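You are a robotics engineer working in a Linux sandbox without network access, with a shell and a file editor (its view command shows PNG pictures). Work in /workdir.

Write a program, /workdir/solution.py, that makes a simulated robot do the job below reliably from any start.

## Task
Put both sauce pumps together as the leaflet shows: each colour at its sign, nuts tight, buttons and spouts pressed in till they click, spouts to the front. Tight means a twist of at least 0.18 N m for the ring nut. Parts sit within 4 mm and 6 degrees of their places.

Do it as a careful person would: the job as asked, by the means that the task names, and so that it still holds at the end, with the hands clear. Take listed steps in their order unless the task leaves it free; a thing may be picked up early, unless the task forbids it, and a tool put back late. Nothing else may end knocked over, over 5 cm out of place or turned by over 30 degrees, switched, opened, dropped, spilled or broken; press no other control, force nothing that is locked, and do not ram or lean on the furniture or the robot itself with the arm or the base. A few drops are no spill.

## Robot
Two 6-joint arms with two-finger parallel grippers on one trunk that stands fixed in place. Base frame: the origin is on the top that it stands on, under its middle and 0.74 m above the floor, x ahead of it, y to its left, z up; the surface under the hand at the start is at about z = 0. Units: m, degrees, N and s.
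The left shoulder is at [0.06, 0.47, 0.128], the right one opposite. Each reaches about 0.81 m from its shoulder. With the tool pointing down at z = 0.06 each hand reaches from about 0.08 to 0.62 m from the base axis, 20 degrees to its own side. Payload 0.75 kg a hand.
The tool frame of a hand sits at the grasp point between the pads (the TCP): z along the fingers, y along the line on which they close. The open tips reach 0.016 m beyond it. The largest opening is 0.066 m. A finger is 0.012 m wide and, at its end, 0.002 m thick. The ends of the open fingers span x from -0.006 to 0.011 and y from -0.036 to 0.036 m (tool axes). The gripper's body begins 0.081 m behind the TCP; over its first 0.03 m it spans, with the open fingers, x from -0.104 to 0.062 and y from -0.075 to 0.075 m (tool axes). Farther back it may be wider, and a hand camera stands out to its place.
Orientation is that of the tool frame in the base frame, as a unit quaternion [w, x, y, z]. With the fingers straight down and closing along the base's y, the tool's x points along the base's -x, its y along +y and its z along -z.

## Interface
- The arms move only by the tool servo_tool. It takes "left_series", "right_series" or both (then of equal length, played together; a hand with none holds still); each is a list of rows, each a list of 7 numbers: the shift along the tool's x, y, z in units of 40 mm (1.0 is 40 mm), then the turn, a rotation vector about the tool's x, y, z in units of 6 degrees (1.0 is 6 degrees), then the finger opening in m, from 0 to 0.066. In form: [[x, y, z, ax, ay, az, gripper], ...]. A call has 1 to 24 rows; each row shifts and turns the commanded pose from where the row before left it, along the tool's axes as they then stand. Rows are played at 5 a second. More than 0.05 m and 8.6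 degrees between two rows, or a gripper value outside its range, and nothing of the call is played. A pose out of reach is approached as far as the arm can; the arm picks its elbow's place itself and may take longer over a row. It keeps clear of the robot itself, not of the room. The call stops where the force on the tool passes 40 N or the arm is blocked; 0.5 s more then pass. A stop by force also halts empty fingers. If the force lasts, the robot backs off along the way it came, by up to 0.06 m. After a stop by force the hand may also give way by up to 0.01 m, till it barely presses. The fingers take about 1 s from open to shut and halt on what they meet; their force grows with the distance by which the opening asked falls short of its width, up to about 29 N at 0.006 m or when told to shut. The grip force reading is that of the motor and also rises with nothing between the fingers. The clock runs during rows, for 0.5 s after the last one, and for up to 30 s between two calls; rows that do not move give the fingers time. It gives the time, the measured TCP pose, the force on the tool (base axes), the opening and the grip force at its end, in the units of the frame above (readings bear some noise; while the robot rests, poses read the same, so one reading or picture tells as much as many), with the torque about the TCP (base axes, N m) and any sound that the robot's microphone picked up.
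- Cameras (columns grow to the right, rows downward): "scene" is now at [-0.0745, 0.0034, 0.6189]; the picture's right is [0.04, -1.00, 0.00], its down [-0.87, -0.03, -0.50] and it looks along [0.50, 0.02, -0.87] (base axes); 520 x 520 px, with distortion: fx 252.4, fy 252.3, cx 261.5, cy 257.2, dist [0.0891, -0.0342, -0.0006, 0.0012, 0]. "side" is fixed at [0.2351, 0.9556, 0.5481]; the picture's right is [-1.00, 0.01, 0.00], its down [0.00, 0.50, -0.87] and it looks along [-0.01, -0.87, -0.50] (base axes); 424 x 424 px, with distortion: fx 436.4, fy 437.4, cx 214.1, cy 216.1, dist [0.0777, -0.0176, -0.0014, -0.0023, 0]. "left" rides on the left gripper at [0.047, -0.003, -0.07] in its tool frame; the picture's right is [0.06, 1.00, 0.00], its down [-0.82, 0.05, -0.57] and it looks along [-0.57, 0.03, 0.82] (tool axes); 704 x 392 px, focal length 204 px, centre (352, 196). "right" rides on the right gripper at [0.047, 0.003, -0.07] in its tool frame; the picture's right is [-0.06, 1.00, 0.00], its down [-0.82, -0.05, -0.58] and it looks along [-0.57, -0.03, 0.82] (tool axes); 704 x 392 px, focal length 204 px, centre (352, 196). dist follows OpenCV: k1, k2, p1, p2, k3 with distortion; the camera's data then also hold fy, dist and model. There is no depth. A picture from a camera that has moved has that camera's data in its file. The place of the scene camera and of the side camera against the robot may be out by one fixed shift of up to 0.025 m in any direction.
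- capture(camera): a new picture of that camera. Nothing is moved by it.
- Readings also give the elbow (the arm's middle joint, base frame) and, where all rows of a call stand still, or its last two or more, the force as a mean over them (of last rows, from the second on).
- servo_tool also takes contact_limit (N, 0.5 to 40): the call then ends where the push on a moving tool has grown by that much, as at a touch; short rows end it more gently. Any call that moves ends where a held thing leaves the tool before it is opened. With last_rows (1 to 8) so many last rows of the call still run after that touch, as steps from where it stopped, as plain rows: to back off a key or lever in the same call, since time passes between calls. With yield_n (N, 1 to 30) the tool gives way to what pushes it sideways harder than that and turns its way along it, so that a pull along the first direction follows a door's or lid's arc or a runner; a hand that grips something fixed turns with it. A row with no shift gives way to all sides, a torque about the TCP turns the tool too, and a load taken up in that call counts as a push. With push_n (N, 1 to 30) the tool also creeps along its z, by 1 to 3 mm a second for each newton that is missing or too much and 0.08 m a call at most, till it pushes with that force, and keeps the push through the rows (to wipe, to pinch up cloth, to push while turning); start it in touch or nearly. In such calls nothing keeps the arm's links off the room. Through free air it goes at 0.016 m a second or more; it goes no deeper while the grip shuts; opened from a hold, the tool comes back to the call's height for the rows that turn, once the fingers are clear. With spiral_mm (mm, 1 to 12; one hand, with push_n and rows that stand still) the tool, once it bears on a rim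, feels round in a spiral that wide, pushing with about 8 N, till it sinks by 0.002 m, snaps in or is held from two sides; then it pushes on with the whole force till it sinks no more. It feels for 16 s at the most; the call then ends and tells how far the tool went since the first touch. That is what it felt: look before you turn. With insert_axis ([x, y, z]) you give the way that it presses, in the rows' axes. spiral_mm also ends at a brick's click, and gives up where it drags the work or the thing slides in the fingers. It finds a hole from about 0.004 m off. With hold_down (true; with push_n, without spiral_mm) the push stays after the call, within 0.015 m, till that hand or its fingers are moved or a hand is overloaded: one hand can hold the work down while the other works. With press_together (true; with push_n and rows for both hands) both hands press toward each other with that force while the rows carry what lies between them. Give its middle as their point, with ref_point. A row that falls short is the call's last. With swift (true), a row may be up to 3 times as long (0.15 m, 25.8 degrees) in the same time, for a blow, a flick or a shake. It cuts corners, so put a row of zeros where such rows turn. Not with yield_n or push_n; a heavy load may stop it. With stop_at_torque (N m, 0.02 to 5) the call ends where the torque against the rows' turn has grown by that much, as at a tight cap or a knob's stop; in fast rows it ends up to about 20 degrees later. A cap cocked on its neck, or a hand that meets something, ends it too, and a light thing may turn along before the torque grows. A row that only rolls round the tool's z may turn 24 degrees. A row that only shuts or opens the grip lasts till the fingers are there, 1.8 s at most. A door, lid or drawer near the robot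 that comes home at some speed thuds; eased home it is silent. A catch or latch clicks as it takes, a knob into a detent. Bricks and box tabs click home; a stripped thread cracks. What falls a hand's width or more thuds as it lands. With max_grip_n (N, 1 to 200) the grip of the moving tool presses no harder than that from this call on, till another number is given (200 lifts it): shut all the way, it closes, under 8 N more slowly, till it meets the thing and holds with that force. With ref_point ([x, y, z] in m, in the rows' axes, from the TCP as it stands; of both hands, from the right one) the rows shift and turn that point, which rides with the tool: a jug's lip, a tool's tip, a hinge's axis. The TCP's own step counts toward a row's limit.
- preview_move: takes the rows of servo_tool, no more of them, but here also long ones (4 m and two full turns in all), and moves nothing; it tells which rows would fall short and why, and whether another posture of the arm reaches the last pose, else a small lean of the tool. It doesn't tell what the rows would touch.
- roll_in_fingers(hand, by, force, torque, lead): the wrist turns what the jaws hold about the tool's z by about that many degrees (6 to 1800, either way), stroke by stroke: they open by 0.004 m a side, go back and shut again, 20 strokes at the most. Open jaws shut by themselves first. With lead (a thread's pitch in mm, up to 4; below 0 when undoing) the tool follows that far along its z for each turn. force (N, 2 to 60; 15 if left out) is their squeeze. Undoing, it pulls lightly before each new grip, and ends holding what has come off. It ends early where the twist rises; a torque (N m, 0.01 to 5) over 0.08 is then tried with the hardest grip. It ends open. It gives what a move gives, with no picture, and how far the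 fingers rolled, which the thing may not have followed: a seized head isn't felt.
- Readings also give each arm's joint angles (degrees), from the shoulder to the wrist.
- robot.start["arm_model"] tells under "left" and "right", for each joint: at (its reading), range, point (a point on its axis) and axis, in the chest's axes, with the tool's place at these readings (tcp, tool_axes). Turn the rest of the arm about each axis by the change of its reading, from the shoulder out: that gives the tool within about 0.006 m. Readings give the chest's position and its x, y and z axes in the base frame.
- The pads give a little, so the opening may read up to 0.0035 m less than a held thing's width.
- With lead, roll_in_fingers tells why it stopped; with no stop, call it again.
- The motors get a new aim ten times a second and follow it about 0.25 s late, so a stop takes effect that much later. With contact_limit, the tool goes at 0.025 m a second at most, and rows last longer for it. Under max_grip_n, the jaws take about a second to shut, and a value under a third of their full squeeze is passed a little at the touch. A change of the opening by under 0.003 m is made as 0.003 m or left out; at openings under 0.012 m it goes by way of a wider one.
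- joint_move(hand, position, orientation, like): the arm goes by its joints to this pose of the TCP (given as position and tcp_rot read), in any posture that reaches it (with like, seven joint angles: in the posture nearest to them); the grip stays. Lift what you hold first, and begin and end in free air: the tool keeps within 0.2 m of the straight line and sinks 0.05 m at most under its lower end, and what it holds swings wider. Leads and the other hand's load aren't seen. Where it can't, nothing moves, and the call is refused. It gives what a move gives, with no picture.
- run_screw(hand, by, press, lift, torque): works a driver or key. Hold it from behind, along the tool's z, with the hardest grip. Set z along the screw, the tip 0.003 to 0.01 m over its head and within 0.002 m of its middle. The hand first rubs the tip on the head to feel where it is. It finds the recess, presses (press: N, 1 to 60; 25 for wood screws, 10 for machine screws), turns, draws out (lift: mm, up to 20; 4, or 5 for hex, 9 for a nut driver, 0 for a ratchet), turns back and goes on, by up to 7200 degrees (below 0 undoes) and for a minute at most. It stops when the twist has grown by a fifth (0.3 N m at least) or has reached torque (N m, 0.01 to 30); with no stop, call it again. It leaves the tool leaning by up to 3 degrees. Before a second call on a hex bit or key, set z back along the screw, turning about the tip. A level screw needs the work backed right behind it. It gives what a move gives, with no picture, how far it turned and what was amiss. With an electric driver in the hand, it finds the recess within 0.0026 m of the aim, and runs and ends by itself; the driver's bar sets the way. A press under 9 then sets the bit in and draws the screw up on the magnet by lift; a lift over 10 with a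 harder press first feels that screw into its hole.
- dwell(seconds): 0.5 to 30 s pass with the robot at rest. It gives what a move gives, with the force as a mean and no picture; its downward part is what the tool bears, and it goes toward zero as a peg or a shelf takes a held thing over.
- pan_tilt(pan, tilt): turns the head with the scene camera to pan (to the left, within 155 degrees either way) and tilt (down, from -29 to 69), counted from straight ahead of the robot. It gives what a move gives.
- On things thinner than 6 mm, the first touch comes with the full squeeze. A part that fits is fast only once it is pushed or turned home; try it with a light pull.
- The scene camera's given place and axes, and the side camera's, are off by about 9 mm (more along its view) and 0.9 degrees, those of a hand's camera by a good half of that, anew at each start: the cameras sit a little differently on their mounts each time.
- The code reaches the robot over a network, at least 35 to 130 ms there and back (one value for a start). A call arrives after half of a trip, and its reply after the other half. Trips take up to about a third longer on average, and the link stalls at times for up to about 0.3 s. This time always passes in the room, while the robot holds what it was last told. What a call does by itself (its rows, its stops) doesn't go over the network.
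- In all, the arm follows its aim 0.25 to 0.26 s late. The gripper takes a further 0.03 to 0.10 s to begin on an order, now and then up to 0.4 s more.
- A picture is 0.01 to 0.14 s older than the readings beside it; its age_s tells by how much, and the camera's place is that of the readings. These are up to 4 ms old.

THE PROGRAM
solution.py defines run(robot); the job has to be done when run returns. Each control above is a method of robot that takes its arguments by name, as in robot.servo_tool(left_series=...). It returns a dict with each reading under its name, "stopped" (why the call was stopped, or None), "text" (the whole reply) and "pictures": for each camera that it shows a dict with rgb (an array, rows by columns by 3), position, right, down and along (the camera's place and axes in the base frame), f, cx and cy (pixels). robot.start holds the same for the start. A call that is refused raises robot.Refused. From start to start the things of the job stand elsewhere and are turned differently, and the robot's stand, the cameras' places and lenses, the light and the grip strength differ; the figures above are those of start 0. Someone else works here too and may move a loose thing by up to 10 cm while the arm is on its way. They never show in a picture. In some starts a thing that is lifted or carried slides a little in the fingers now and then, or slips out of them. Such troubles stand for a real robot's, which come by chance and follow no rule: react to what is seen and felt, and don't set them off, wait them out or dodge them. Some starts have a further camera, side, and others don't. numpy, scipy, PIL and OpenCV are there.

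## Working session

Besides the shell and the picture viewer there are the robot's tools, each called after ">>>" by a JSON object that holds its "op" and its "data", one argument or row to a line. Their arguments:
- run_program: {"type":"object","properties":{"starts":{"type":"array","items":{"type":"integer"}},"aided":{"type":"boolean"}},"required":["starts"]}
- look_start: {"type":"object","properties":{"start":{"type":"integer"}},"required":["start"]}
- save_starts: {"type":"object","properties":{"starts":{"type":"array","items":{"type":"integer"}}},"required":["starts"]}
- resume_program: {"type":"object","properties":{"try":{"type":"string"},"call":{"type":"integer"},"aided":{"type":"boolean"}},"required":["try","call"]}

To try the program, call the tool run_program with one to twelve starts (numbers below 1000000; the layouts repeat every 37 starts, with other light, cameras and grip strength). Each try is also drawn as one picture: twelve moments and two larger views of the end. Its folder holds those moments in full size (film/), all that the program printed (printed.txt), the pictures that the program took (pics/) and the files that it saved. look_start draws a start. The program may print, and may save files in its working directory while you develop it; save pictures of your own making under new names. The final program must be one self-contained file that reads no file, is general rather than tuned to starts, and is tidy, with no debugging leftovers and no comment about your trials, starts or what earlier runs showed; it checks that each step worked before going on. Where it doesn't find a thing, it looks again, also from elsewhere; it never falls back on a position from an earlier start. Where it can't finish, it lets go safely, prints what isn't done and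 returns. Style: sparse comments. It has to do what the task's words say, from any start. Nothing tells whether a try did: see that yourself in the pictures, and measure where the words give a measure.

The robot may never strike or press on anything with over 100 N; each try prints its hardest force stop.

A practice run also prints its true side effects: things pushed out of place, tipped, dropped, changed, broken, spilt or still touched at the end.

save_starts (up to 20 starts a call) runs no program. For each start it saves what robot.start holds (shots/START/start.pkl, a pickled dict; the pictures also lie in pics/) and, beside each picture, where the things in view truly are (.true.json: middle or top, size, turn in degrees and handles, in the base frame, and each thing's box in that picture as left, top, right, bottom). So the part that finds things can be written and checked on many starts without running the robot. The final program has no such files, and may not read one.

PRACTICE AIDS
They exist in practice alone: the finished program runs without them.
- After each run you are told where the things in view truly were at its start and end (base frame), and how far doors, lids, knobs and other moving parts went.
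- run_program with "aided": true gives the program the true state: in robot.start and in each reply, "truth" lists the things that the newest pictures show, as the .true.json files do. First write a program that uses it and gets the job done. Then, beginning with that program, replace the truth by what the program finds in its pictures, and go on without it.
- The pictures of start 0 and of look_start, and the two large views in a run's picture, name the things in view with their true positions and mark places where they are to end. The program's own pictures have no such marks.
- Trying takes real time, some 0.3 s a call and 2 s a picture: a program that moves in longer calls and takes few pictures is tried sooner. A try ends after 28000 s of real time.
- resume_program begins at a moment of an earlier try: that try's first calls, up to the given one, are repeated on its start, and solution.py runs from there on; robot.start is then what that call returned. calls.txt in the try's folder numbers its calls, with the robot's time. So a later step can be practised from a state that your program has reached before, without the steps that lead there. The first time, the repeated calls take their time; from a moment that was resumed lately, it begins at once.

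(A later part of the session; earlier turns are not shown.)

>>> {"op": "run_program", "data": {
  "starts": [69,71,73,38,42,47,48],
  "aided": true
}}

```text
start 69: the program ran to its end; ended at 2932 s after 1563 calls; force stops 2, the hardest at 40 N; side effects: none; picture: runs/039_start69/film.png
truly, at the start (base frame, m): sauce stand middle [0.314, -0.03, 0.071], turned -99.0 degrees; pump barrel middle [0.413, 0.382, 0.054], turned -86.0 degrees; valve ball middle [0.438, 0.283, 0.016], turned 91.0 degrees; pump spring middle [0.365, 0.274, 0.033], turned 152.0 degrees; red plunger middle [0.384, -0.371, 0.04], turned 104.0 degrees; pump barrel middle [0.454, -0.324, 0.054], turned -143.0 degrees; valve ball middle [0.224, -0.396, 0.008], turned -132.0 degrees; pump spring middle [0.301, -0.426, 0.033], turned -75.0 degrees; yellow plunger middle [0.206, 0.273, 0.032], turned -128.0 degrees; ring nut middle [0.289, 0.359, 0.022], turned -86.0 degrees; red pump button middle [0.295, 0.282, 0.022], turned -86.0 degrees; spout middle [0.395, 0.204, 0.044], turned -86.0 degrees; ring nut middle [0.308, -0.249, 0.022], turned -92.0 degrees; yellow pump button middle [0.305, -0.326, 0.022], turned -92.0 degrees; spout middle [0.397, -0.415, 0.043], turned -92.0 degrees; purple parts tray middle [0.36, -0.326, 0.015], turned -92.0 degrees
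truly, at the end (base frame, m): sauce stand middle [0.314, -0.03, 0.071], turned -99.0 degrees; pump barrel middle [0.337, 0.027, 0.107], turned -91.0 degrees; valve ball middle [0.337, 0.027, 0.073], turned 8.0 degrees; pump spring middle [0.337, 0.027, 0.096], turned 166.0 degrees; red plunger middle [0.337, 0.028, 0.153], turned -109.0 degrees; pump barrel middle [0.32, -0.091, 0.107], turned -122.0 degrees; pump spring middle [0.319, -0.091, 0.096], turned -27.0 degrees; yellow plunger middle [0.32, -0.091, 0.153], turned 121.0 degrees; ring nut middle [0.338, 0.028, 0.143], turned -72.0 degrees; red pump button middle [0.337, 0.028, 0.188], turned -145.0 degrees; spout middle [0.066, 0.064, 0.008], turned 67.0 degrees; ring nut middle [0.32, -0.091, 0.143], turned 3.0 degrees; yellow pump button middle [0.32, -0.091, 0.188], turned -78.0 degrees; spout middle [0.255, -0.066, 0.132], turned 80.0 degrees; purple parts tray middle [0.359, -0.323, 0.015], turned -92.0 degrees; grey parts tray middle [0.319, 0.22, 0.015], turned -8.0 degrees
Trying again: forced
Trying again: the barrel is not where it was
Trying again: forced
Trying again: the red button is not where it was
Trying again: forced
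Trying again: the spout has left the fingers
Trying again: forced
Trying again: the spout is not where it was
Trying again: the stand is not where it was
Trying again: the spout does not go in
Trying again: the spout does not go in
UNDONE [('spout', 'red')]

start 71: the program ran to its end; ended at 4992 s after 2412 calls; force stops 0; side effects: none; picture: runs/039_start71/film.png
truly, at the start (base frame, m): sauce stand middle [0.297, 0.013, 0.071], turned -15.0 degrees; pump barrel middle [0.435, 0.282, 0.054], turned 59.0 degrees; valve ball middle [0.212, 0.226, 0.019], turned 122.0 degrees; pump spring middle [0.352, 0.326, 0.033], turned -106.0 degrees; red plunger middle [0.43, -0.295, 0.04], turned -22.0 degrees; pump barrel middle [0.28, -0.366, 0.054], turned 173.0 degrees; valve ball middle [0.206, -0.226, 0.008], turned -174.0 degrees; pump spring middle [0.348, -0.19, 0.033], turned -159.0 degrees; yellow plunger middle [0.327, 0.264, 0.04], turned -102.0 degrees; ring nut middle [0.294, 0.373, 0.022], turned -97.0 degrees; red pump button middle [0.284, 0.297, 0.022], turned -97.0 degrees; spout middle [0.367, 0.199, 0.044], turned -97.0 degrees; ring nut middle [0.283, -0.207, 0.022], turned -94.0 degrees; yellow pump button middle [0.277, -0.284, 0.022], turned -94.0 degrees; spout middle [0.366, -0.376, 0.044], turned -94.0 degrees; grey parts tray middle [0.339, 0.292, 0.015], turned -97.0 degrees
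truly, at the end (base frame, m): sauce stand middle [0.297, 0.013, 0.071], turned -15.0 degrees; pump barrel middle [0.243, 0.042, 0.107], turned 13.0 degrees; pump spring middle [0.244, 0.042, 0.096], turned -147.0 degrees; red plunger middle [0.243, 0.042, 0.153], turned 14.0 degrees; pump barrel middle [0.359, 0.012, 0.107], turned 152.0 degrees; yellow plunger middle [0.358, 0.011, 0.153], turned -39.0 degrees; ring nut middle [0.608, 0.135, 0.014], turned -62.0 degrees; red pump button middle [0.284, 0.297, 0.022], turned -97.0 degrees; spout middle [0.366, 0.199, 0.043], turned -97.0 degrees; ring nut middle [0.243, 0.043, 0.152], turned -110.0 degrees; yellow pump button middle [0.277, -0.284, 0.022], turned -94.0 degrees; spout middle [0.366, -0.376, 0.044], turned -94.0 degrees; purple parts tray middle [0.332, -0.286, 0.015], turned -94.0 degrees; grey parts tray middle [0.339, 0.292, 0.015], turned -97.0 degrees; sauce pump leaflet middle [0.612, 0.416, 0.133], turned -91.0 degrees
Trying again: forced
Trying again: forced
Trying again: forced
Trying again: there is no way to bring the nut
Trying again: there is no way to bring the nut
Trying again: there is no way to bring the nut
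Trying again: there is no way to bring the nut
Trying again: the nut does not show in its seat
Trying again: the nut does not show in its seat
Trying again: the nut does not show in its seat
Trying again: the nut does not show in its seat
Trying again: the nut does not show in its seat
Trying again: the nut does not show in its seat
UNDONE [('nut', 'yellow')]

start 73: the program ran to its end; ended at 3341 s after 1497 calls; force stops 1, the hardest at 57 N; side effects: none; picture: runs/039_start73/film.png
truly, at the start (base frame, m): sauce stand middle [0.21, -0.02, 0.071], turned 8.0 degrees; pump barrel middle [0.371, 0.347, 0.054], turned 11.0 degrees; valve ball middle [0.449, 0.343, 0.016], turned -59.0 degrees; pump spring middle [0.387, 0.205, 0.033], turned 103.0 degrees; red plunger middle [0.342, -0.274, 0.04], turned 116.0 degrees; pump barrel middle [0.472, -0.175, 0.046], turned -56.0 degrees; valve ball middle [0.402, -0.561, 0.008], turned -49.0 degrees; pump spring middle [0.406, -0.242, 0.033], turned 95.0 degrees; yellow plunger middle [0.412, 0.266, 0.04], turned -175.0 degrees; ring nut middle [0.282, 0.34, 0.022], turned 114.0 degrees; red pump button middle [0.295, 0.265, 0.022], turned -60.0 degrees; spout middle [0.397, 0.167, 0.044], turned -90.0 degrees; ring nut middle [0.285, -0.235, 0.022], turned -90.0 degrees; yellow pump button middle [0.285, -0.312, 0.022], turned -90.0 degrees; spout middle [0.379, -0.398, 0.044], turned -90.0 degrees; grey parts tray middle [0.357, 0.255, 0.015], turned -90.0 degrees
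truly, at the end (base frame, m): sauce stand middle [0.21, -0.02, 0.071], turned 8.0 degrees; pump barrel middle [0.268, 0.003, 0.107], turned -33.0 degrees; valve ball middle [0.268, 0.003, 0.073], turned -127.0 degrees; pump spring middle [0.268, 0.003, 0.096], turned -63.0 degrees; pump barrel middle [0.148, -0.013, 0.107], turned -26.0 degrees; yellow plunger middle [0.268, 0.002, 0.153], turned -112.0 degrees; ring nut middle [0.268, 0.003, 0.143], turned 113.0 degrees; red pump button middle [0.149, -0.012, 0.188], turned -127.0 degrees; spout middle [0.05, 0.084, 0.008], turned 38.0 degrees; ring nut middle [0.149, -0.013, 0.143], turned -124.0 degrees; yellow pump button middle [0.268, 0.002, 0.188], turned -16.0 degrees; spout middle [0.226, -0.154, 0.008], turned 151.0 degrees; purple parts tray middle [0.34, -0.31, 0.015], turned -90.0 degrees; grey parts tray middle [0.357, 0.255, 0.015], turned -90.0 degrees; sauce pump leaflet middle [0.604, 0.362, 0.133], turned -93.0 degrees
Trying again: forced
Trying again: there is no way to bring the spring
Trying again: forced
Trying again: something is in the way to the nut
Trying again: forced
Trying again: there is no way to bring the spout
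Trying again: there is no way to bring the spout
Trying again: the spout is not where it was
Trying again: forced
Trying again: the spout is not where it was
Trying again: there is no way to bring the spout
UNDONE [('spout', 'red')]

start 38: the program ran to its end; ended at 1372 s after 700 calls; force stops 0; side effects: none; picture: runs/039_start38/film.png
truly, at the start (base frame, m): sauce stand middle [0.269, 0.026, 0.071], turned 174.0 degrees; pump barrel middle [0.307, 0.275, 0.054], turned 110.0 degrees; valve ball middle [0.325, 0.179, 0.008], turned 96.0 degrees; pump spring middle [0.157, 0.197, 0.025], turned 106.0 degrees; red plunger middle [0.317, -0.254, 0.04], turned -88.0 degrees; pump barrel middle [0.347, -0.167, 0.054], turned -88.0 degrees; valve ball middle [0.226, -0.347, 0.016], turned -164.0 degrees; pump spring middle [0.37, -0.231, 0.033], turned -88.0 degrees; yellow plunger middle [0.354, 0.335, 0.04], turned -35.0 degrees; ring nut middle [0.235, 0.385, 0.022], turned -90.0 degrees; red pump button middle [0.235, 0.308, 0.022], turned -90.0 degrees; spout middle [0.329, 0.222, 0.044], turned -90.0 degrees; ring nut middle [0.204, -0.178, 0.022], turned -142.0 degrees; yellow pump button middle [0.225, -0.261, 0.022], turned -88.0 degrees; spout middle [0.322, -0.344, 0.044], turned -88.0 degrees; purple parts tray middle [0.28, -0.257, 0.015], turned -88.0 degrees
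truly, at the end (base frame, m): sauce stand middle [0.269, 0.026, 0.071], turned 174.0 degrees; pump barrel middle [0.207, 0.017, 0.107], turned 73.0 degrees; valve ball middle [0.326, 0.005, 0.073], turned -106.0 degrees; pump spring middle [0.326, 0.005, 0.096], turned 80.0 degrees; red plunger middle [0.302, -0.096, 0.01], turned 59.0 degrees; pump barrel middle [0.326, 0.005, 0.107], turned -77.0 degrees; valve ball middle [0.207, 0.017, 0.073], turned -173.0 degrees; pump spring middle [0.207, 0.017, 0.096], turned -36.0 degrees; yellow plunger middle [0.354, 0.335, 0.04], turned -35.0 degrees; ring nut middle [0.235, 0.385, 0.022], turned -90.0 degrees; red pump button middle [0.235, 0.308, 0.022], turned -90.0 degrees; spout middle [0.329, 0.222, 0.044], turned -90.0 degrees; ring nut middle [0.204, -0.178, 0.022], turned -142.0 degrees; yellow pump button middle [0.225, -0.261, 0.022], turned -88.0 degrees; spout middle [0.322, -0.344, 0.044], turned -88.0 degrees; grey parts tray middle [0.29, 0.31, 0.015], turned -90.0 degrees
Trying again: forced
Trying again: forced
Trying again: there is no way to bring the red plunger
Trying again: there is no way to bring the red plunger
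Trying again: there is no way to bring the red plunger
Trying again: there is no way to bring the red plunger
Trying again: there is no way to bring the red plunger
UNDONE [('plunger', 'red')]

start 42: the program ran to its end; ended at 3260 s after 1708 calls; force stops 1, the hardest at 40 N; side effects: none; picture: runs/039_start42/film.png
truly, at the start (base frame, m): sauce stand middle [0.277, -0.006, 0.071], turned -172.0 degrees; pump barrel middle [0.359, 0.232, 0.054], turned -80.0 degrees; valve ball middle [0.325, 0.096, 0.008], turned -3.0 degrees; pump spring middle [0.438, 0.289, 0.033], turned -76.0 degrees; red plunger middle [0.299, -0.391, 0.04], turned 101.0 degrees; pump barrel middle [0.389, -0.211, 0.054], turned 166.0 degrees; valve ball middle [0.246, -0.286, 0.016], turned 137.0 degrees; pump spring middle [0.206, -0.338, 0.025], turned -30.0 degrees; yellow plunger middle [0.214, 0.147, 0.032], turned -6.0 degrees; ring nut middle [0.27, 0.322, 0.022], turned -78.0 degrees; red pump button middle [0.305, 0.196, 0.022], turned 4.0 degrees; spout middle [0.397, 0.182, 0.044], turned -78.0 degrees; ring nut middle [0.31, -0.229, 0.022], turned 9.0 degrees; yellow pump button middle [0.301, -0.305, 0.022], turned -84.0 degrees; spout middle [0.404, -0.381, 0.044], turned -84.0 degrees; grey parts tray middle [0.34, 0.26, 0.015], turned -78.0 degrees
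truly, at the end (base frame, m): sauce stand middle [0.277, -0.006, 0.071], turned -172.0 degrees; pump barrel middle [0.339, -0.012, 0.107], turned 122.0 degrees; valve ball middle [0.339, -0.012, 0.073], turned -17.0 degrees; pump spring middle [0.22, -0.029, 0.096], turned -131.0 degrees; red plunger middle [0.339, -0.012, 0.153], turned 53.0 degrees; pump barrel middle [0.22, -0.029, 0.107], turned -161.0 degrees; yellow plunger middle [0.22, -0.029, 0.153], turned -14.0 degrees; ring nut middle [0.22, -0.029, 0.143], turned -102.0 degrees; red pump button middle [0.339, -0.012, 0.188], turned -91.0 degrees; spout middle [0.326, 0.079, 0.162], turned -173.0 degrees; ring nut middle [0.339, -0.012, 0.143], turned -30.0 degrees; yellow pump button middle [0.22, -0.029, 0.188], turned -46.0 degrees; spout middle [0.176, 0.118, 0.008], turned 9.0 degrees; grey parts tray middle [0.334, 0.308, 0.015], turned -72.0 degrees; purple parts tray middle [0.356, -0.298, 0.015], turned -84.0 degrees; sauce pump leaflet middle [0.596, 0.392, 0.133], turned -90.0 degrees
Trying again: forced
Trying again: there is no way to bring the barrel
Trying again: forced
Trying again: forced
Trying again: forced
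Trying again: the spout is not where it was
Trying again: the fingers have missed the spout
Trying again: the fingers have missed the spout
Trying again: the fingers have missed the spout
Trying again: the fingers have missed the spout
Trying again: the fingers have missed the spout
Trying again: the fingers have missed the spout
UNDONE [('spout', 'yellow')]

start 47: the program ran to its end; ended at 1520 s after 724 calls; force stops 0; side effects: none; picture: runs/039_start47/film.png
truly, at the start (base frame, m): sauce stand middle [0.24, 0.017, 0.071], turned 34.0 degrees; pump barrel middle [0.44, 0.404, 0.054], turned -156.0 degrees; valve ball middle [0.334, 0.196, 0.008], turned -148.0 degrees; pump spring middle [0.243, 0.332, 0.033], turned 44.0 degrees; red plunger middle [0.326, -0.316, 0.04], turned -79.0 degrees; pump barrel middle [0.351, -0.234, 0.054], turned -75.0 degrees; valve ball middle [0.407, -0.364, 0.016], turned -23.0 degrees; pump spring middle [0.407, -0.268, 0.033], turned -101.0 degrees; yellow plunger middle [0.347, 0.346, 0.04], turned -17.0 degrees; ring nut middle [0.296, 0.405, 0.022], turned -94.0 degrees; red pump button middle [0.294, 0.265, 0.022], turned -34.0 degrees; spout middle [0.377, 0.236, 0.044], turned -94.0 degrees; ring nut middle [0.294, -0.196, 0.022], turned -101.0 degrees; yellow pump button middle [0.279, -0.272, 0.022], turned -101.0 degrees; spout middle [0.355, -0.374, 0.044], turned -101.0 degrees; grey parts tray middle [0.345, 0.327, 0.015], turned -94.0 degrees
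truly, at the end (base frame, m): sauce stand middle [0.24, 0.017, 0.071], turned 34.0 degrees; pump barrel middle [0.281, 0.063, 0.107], turned 144.0 degrees; valve ball middle [0.281, 0.063, 0.073], turned -116.0 degrees; pump spring middle [0.293, 0.186, 0.013], turned 65.0 degrees; red plunger middle [0.326, -0.316, 0.04], turned -79.0 degrees; pump barrel middle [0.181, -0.004, 0.107], turned 17.0 degrees; pump spring middle [0.407, -0.268, 0.033], turned -101.0 degrees; yellow plunger middle [0.347, 0.346, 0.04], turned -17.0 degrees; ring nut middle [0.296, 0.405, 0.022], turned -94.0 degrees; red pump button middle [0.294, 0.265, 0.022], turned -34.0 degrees; spout middle [0.377, 0.236, 0.044], turned -94.0 degrees; ring nut middle [0.294, -0.196, 0.022], turned -101.0 degrees; yellow pump button middle [0.279, -0.272, 0.022], turned -101.0 degrees; spout middle [0.355, -0.374, 0.044], turned -101.0 degrees; grey parts tray middle [0.345, 0.327, 0.015], turned -94.0 degrees; purple parts tray middle [0.333, -0.28, 0.015], turned -101.0 degrees
Trying again: forced
Trying again: forced
Trying again: there is no way to bring the spring
Trying again: there is no way to bring the spring
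Trying again: there is no way to bring the spring
Trying again: there is no way to bring the spring
Trying again: there is no way to bring the spring
UNDONE [('spring', 'red')]

start 48: the program ran to its end; ended at 2515 s after 1244 calls; force stops 0; side effects: none; picture: runs/039_start48/film.png
truly, at the start (base frame, m): sauce stand middle [0.257, 0.027, 0.071], turned 81.0 degrees; pump barrel middle [0.372, 0.387, 0.054], turned -5.0 degrees; valve ball middle [0.216, 0.356, 0.008], turned 11.0 degrees; pump spring middle [0.397, 0.317, 0.033], turned -71.0 degrees; red plunger middle [0.35, -0.291, 0.04], turned -114.0 degrees; pump barrel middle [0.406, -0.291, 0.054], turned 30.0 degrees; valve ball middle [0.351, -0.185, 0.016], turned 111.0 degrees; pump spring middle [0.475, -0.255, 0.025], turned -33.0 degrees; yellow plunger middle [0.365, 0.268, 0.04], turned 169.0 degrees; ring nut middle [0.299, 0.403, 0.022], turned -97.0 degrees; red pump button middle [0.289, 0.327, 0.022], turned -97.0 degrees; spout middle [0.373, 0.23, 0.044], turned -97.0 degrees; ring nut middle [0.285, -0.185, 0.022], turned -90.0 degrees; yellow pump button middle [0.267, -0.267, 0.022], turned -150.0 degrees; spout middle [0.379, -0.348, 0.044], turned -90.0 degrees; grey parts tray middle [0.344, 0.322, 0.015], turned -97.0 degrees
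truly, at the end (base frame, m): sauce stand middle [0.257, 0.027, 0.071], turned 81.0 degrees; pump barrel middle [0.25, 0.089, 0.107], turned -39.0 degrees; valve ball middle [0.25, 0.089, 0.073], turned -39.0 degrees; pump spring middle [0.25, 0.088, 0.096], turned -158.0 degrees; red plunger middle [0.233, -0.03, 0.153], turned -115.0 degrees; pump barrel middle [0.233, -0.031, 0.107], turned 52.0 degrees; valve ball middle [0.233, -0.031, 0.073], turned -166.0 degrees; pump spring middle [0.233, -0.03, 0.096], turned -128.0 degrees; yellow plunger middle [0.251, 0.089, 0.153], turned -158.0 degrees; ring nut middle [0.251, 0.088, 0.143], turned -85.0 degrees; red pump button middle [0.233, -0.03, 0.188], turned -126.0 degrees; spout middle [0.419, 0.098, 0.008], turned 2.0 degrees; ring nut middle [0.233, -0.03, 0.143], turned 4.0 degrees; yellow pump button middle [0.251, 0.089, 0.188], turned -52.0 degrees; spout middle [0.379, -0.348, 0.044], turned -90.0 degrees; grey parts tray middle [0.344, 0.322, 0.015], turned -97.0 degrees
Trying again: forced
Trying again: forced
Trying again: forced
Trying again: forced
Trying again: there is no way to bring the spout
Trying again: there is no way to bring the spout
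Trying again: there is no way to bring the spout
Trying again: there is no way to bring the spout
Trying again: there is no way to bring the spout
UNDONE [('spout', 'red')]
```

```bash
cd /workdir; for d in runs/039*; do echo "== $d"; grep -hE "FORCED|TROUBLE|LOOKED|Traceback|Error|DONE|MEM" $d/dbg.txt | grep -v "EXTRA\|TROUBLE forced" | uniq -f1 | sed -E 's/ [a-z]{3}[0-9]+( |$)/ /g; s/ [a-z]{3}[0-9]+( |$)/ /g; s/  +/ /g' | cut -c1-170; done
```

```text
== runs/039_start38
[173] FORCED DROP spring [ 0.37 -0.24 0.05]
[250] LOOKED 32 {} plu55 spo46 
[316] FORCED DROP red plunger [ 0.38 -0.08 0.16]
[395] LOOKED 33 {} plu54(t100 [ 334. -105. 14.] ERR -3,-0,-1 t100/99) spo56 
[395] TROUBLE there is no way to bring the red plunger
[467] LOOKED 32 {} plu52(t100 [ 334. -105. 15.] ERR -4,-0,-1 t100/99) spo55 
[467] TROUBLE there is no way to bring the red plunger
[544] LOOKED 34 {} plu53(t99 [ 334. -106. 15.] ERR -3,-1,-1 t99/99) spo56 
[544] TROUBLE there is no way to bring the red plunger
[619] LOOKED 32 {} plu51(t99 [ 334. -105. 14.] ERR -3,-0,-1 t99/99) spo55 
[619] TROUBLE there is no way to bring the red plunger
[695] LOOKED 34 {} plu54(t100 [ 334. -106. 15.] ERR -3,-1,-1 t100/99) spo53 
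[695] TROUBLE there is no way to bring the red plunger
[700] DONE 1371.5 [('plunger', 'red'), ('plunger', 'yellow'), ('nut', 'red'), ('nut', 'yellow'), ('twist', 'red'), ('twist', 'yellow'), ('button', 'red'), ('button', 'yel
[700] MEM 398 CPU 424
== runs/039_start42
[84] FORCED DROP barrel [0.38 0.19 0.13]
[178] LOOKED 33 {} plu56 spo52 bal63 bar30(t80 [ -87. -516. 8.] ERR -469,-349,-38 t80/0)
[178] TROUBLE there is no way to bring the barrel
[376] LOOKED 32 {} plu55 spo57 bal62 bar39(t87 [386. 203. 24.] ERR 1,-0,0 t87/88)
[443] FORCED DROP ball [0.3 0.08 0.22]
[523] LOOKED 33 {} plu58 spo42 bal56
[875] FORCED DROP red button [0.33 0.17 0.11]
[956] LOOKED 34 {} but48(t90 [338. 180. 26.] ERR 1,-0,-0 t90/90) 
[1050] FORCED DROP spout [0.31 0.02 0.32]
[1130] LOOKED 33 {} spo46(t94 [160. 204. 12.] ERR 1,1,2 t94/95)
[1158] TROUBLE the spout is not where it was
[1237] LOOKED 34 {} 
[1276] TROUBLE the fingers have missed the spout
[1351] LOOKED 32 {} 
[1358] TROUBLE the fingers have missed the spout
[1436] LOOKED 33 {} 
[1445] TROUBLE the fingers have missed the spout
[1522] LOOKED 33 {} 
[1529] TROUBLE the fingers have missed the spout
[1606] LOOKED 33 {} 
[1617] TROUBLE the fingers have missed the spout
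[1695] LOOKED 34 {} 
[1702] TROUBLE the fingers have missed the spout
[1708] DONE 3260.1 [('spout', 'yellow')]
[1708] MEM 421 CPU 459
== runs/039_start47
[131] FORCED DROP ball [0.34 0.2 0.05]
[210] LOOKED 33 {} plu59 spo47 bal55
[257] FORCED DROP spring [0.29 0.19 0.15]
[334] LOOKED 32 {} plu57 spo45 spr30(t89 [317. 179. 13.] ERR -3,-0,-1 t89/90)
[334] TROUBLE there is no way to bring the spring
[408] LOOKED 32 {} plu57 spo47 spr27(t91 [313. 163. 12.] ERR 16,-1,-2 t91/90)
[408] TROUBLE there is no way to bring the spring
[568] LOOKED 34 {} plu54 spo46 spr25(t90 [255. 103. 142.] ERR -18,-94,128 t90/90)
[568] TROUBLE there is no way to bring the spring
[647] LOOKED 34 {} spr25(t90 [255. 103. 142.] ERR -19,-94,128 t90/90) plu58 spo46 
[647] TROUBLE there is no way to bring the spring
[721] LOOKED 33 {} spr25(t90 [255. 103. 142.] ERR -19,-94,128 t90/90) plu58 spo48 
[721] TROUBLE there is no way to bring the spring
[724] DONE 1519.5 [('spring', 'red'), ('spring', 'yellow'), ('plunger', 'red'), ('plunger', 'yellow'), ('nut', 'red'), ('nut', 'yellow'), ('twist', 'red'), ('twist', 'yel
[724] MEM 413 CPU 385
== runs/039_start48
[84] FORCED DROP barrel [ 0.32 -0.1 0.17]
[161] LOOKED 32 {} plu59 bar51(t87 [328. -40. 17.] ERR -0,0,1 t87/88) spr39 
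[276] FORCED DROP spring [ 0.44 -0.17 0.08]
[357] LOOKED 34 {} plu61 spo45 spr29(t88 [491. -61. 14.] ERR -1,-1,1 t88/90)
[671] FORCED DROP yellow button [0.28 0.02 0.22]
[746] LOOKED 31 {} spo46
[807] FORCED DROP spout [0.39 0.14 0.15]
[883] LOOKED 32 {} spo41(t92 [459. 62. 10.] ERR 3,-2,0 t92/95)
[883] TROUBLE there is no way to bring the spout
[1018] LOOKED 33 {} spo30(t12 [236. -11. 135.] ERR -211,-77,154 t12/95)
[1018] TROUBLE there is no way to bring the spout
[1092] LOOKED 32 {} spo30(t12 [236. -11. 134.] ERR -211,-78,154 t12/95) 
[1092] TROUBLE there is no way to bring the spout
[1165] LOOKED 32 {} spo30(t12 [236. -11. 134.] ERR -211,-78,154 t12/95) 
[1165] TROUBLE there is no way to bring the spout
[1241] LOOKED 33 {} spo30(t12 [236. -11. 135.] ERR -211,-78,154 t12/95) 
[1241] TROUBLE there is no way to bring the spout
[1244] DONE 2514.7 [('spout', 'red'), ('spout', 'yellow')]
[1244] MEM 420 CPU 502
== runs/039_start69
[84] FORCED DROP barrel [0.39 0.08 0.18]
[297] LOOKED 33 {} plu59 spo52 bal58 bar47(t80 [426. 90. 15.] ERR -2,-3,-1 t80/80)
[319] TROUBLE the barrel is not where it was
[396] LOOKED 33 {} plu52 bar58 spr42 
[451] FORCED DROP ball [ 0.28 -0.36 0.08]
[531] LOOKED 33 {} plu53 spo47 bal58
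[864] TROUBLE the red button is not where it was
[943] LOOKED 34 {} spo44
[955] FORCED DROP red button [0.36 0.21 0.13]
[1035] LOOKED 34 {} but69(t178 [405. 249. 34.] ERR -2,-2,-1 t178/180) 
[1134] TROUBLE the spout has left the fingers
[1209] LOOKED 32 {} spo35(t95 [ 450. -398. 24.] ERR 4,5,-12 t95/119)
[1220] FORCED DROP spout [ 0.34 -0.22 0.12]
[1301] LOOKED 34 {} spo56(t93 [ 291. -171. 19.] ERR 1,2,1 t93/95)
[1333] TROUBLE the spout is not where it was
[1406] LOOKED 31 {} 
[1419] TROUBLE the stand is not where it was
[1460] LOOKED 17 {'spout': 1} 
[1487] TROUBLE the spout does not go in
[1563] DONE 2931.8 [('spout', 'red'), ('spout', 'yellow')]
[1563] MEM 424 CPU 479
== runs/039_start71
[87] FORCED DROP barrel [ 0.37 -0.13 0.16]
[182] LOOKED 32 {} plu63 spo58 bal55 bar52(t89 [ 410. -130. 30.] ERR 1,1,1 t89/89)
[344] FORCED DROP yellow plunger [0.37 0.16 0.16]
[421] LOOKED 32 {} plu53(t98 [362. 87. 19.] ERR 1,0,1 t98/99) spo47
[524] FORCED DROP nut [0.41 0.19 0.16]
[609] LOOKED 33 {} spo55 
[609] TROUBLE there is no way to bring the nut
[685] LOOKED 32 {} nut42 
[685] TROUBLE there is no way to bring the nut
[769] LOOKED 34 {} spo55 
[769] TROUBLE there is no way to bring the nut
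[844] LOOKED 32 {} nut39 
[844] TROUBLE there is no way to bring the nut
[1088] LOOKED 32 {'nut': 1} spo57 
[1126] TROUBLE the nut does not show in its seat
[1383] LOOKED 33 {'nut': 1} spo45
[1391] TROUBLE the nut does not show in its seat
[1635] LOOKED 33 {'nut': 1} spo47
[1642] TROUBLE the nut does not show in its seat
[1889] LOOKED 31 {'nut': 1} spo49
[1896] TROUBLE the nut does not show in its seat
[2140] LOOKED 33 {'nut': 1} spo44
[2148] TROUBLE the nut does not show in its seat
[2402] LOOKED 32 {'nut': 1} spo44
[2410] TROUBLE the nut does not show in its seat
[2412] DONE 4991.5 [('nut', 'yellow'), ('twist', 'red'), ('twist', 'yellow'), ('button', 'red'), ('button', 'yellow'), ('spout', 'red'), ('spout', 'yellow')]
[2412] MEM 452 CPU 810
== runs/039_start73
[169] FORCED DROP spring [0.35 0.12 0.15]
[244] LOOKED 32 {} plu65 spo44 spr28(t89 [413. 163. 19.] ERR -1,1,-1 t89/90)
[244] TROUBLE there is no way to bring the spring
[322] LOOKED 34 {} plu63 spo45 spr25(t88 [412. 164. 20.] ERR -2,2,1 t88/90)
[401] FORCED DROP yellow plunger [0.35 0.08 0.16]
[480] LOOKED 33 {} plu62 spo42(t94 [47. 32. 9.] ERR -1,-5,-4 t94/95)
[566] TROUBLE something is in the way to the nut
[661] LOOKED 34 {} spo49 spo43(t95 [43. 35. 8.] ERR -0,-3,-4 t95/95)
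[845] FORCED DROP yellow button [ 0.32 -0.19 0.15]
[935] LOOKED 33 {} but48(t91 [ 322. -206. 27.] ERR 3,-0,-0 t91/90) spo33(t94 [50. 29. 15.] ERR 1,-8,3 t94/95)
[987] TROUBLE there is no way to bring the spout
[1091] LOOKED 31 {} spo32(t94 [306. 134. 12.] ERR 215,82,-0 t94/95)
[1091] TROUBLE there is no way to bring the spout
[1168] LOOKED 34 {} spo34(t94 [ 3. 91. 10.] ERR -1,2,-2 t94/95)
[1172] TROUBLE the spout is not where it was
[1298] LOOKED 33 {} spo29(t25 [537. 712. 11.] ERR 476,578,21 t25/95)
[1310] FORCED DROP spout [ 0.42 -0.26 0.1 ]
[1391] LOOKED 33 {} spo51(t93 [ 417. -237. 16.] ERR 3,1,-0 t93/88) spo38(t94 [62. 36. 11.] ERR 6,0,-1 t94/95)
[1417] TROUBLE the spout is not where it was
[1493] LOOKED 33 {} spo45(t94 [ 282. -138. 12.] ERR 4,-0,0 t94/95)
[1493] TROUBLE there is no way to bring the spout
[1497] DONE 3340.6 [('spout', 'red'), ('spout', 'yellow')]
[1497] MEM 424 CPU 965
```

```bash
cd /workdir; wc -l src/*; cat w/build.sh; cat w/e_1.py
```

```text
   113 src/a_base.py
   175 src/c_calib.py
   541 src/e_parts.py
   147 src/f_room.py
   308 src/g_arm.py
   161 src/h_plan.py
   593 src/i_job.py
  2038 total
#!/bin/bash
# build.sh exp.py [state.pkl] -> dev solution
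cd /workdir; cat src/*.py w/dev.py $1 > solution.py
if [ -n "$2" ]; then python3 - "$2" >> solution.py <<'X'
import sys,base64
f=sys.argv[1];print("import base64\nSTATE=_pk.loads(base64.b64decode(%r))\nDEV['base']=%d"%(base64.b64encode(open(f,'rb').read()),int(f.split('state')[-1][:-4])))
X
else echo "STATE=None" >> solution.py; fi
cat >> solution.py <<'X'
def run(robot):
    try: main(robot)
    except Exception:
        dbg(_tb.format_exc());print('EXC',_tb.format_exc()[-50:])
    finally: dev_save()
X
python3 -m py_compile solution.py
def main(robot):
    job=Job(robot)
    if STATE: dev_restore(job,STATE)
    else: job.survey();dbg('SURVEY',{k:job.room.missing(KINDS[k]) for k in WANTED if job.room.missing(KINDS[k])},' '.join('%s%d'%(t.kind.sort[:3],t.score*100) for t in job.room.loose));dev_state(job)
    job.work();job.finish()
    dbg('DONE',job.rig.reply['clock'],job.undone());print('UNDONE',job.undone()[:1])
```

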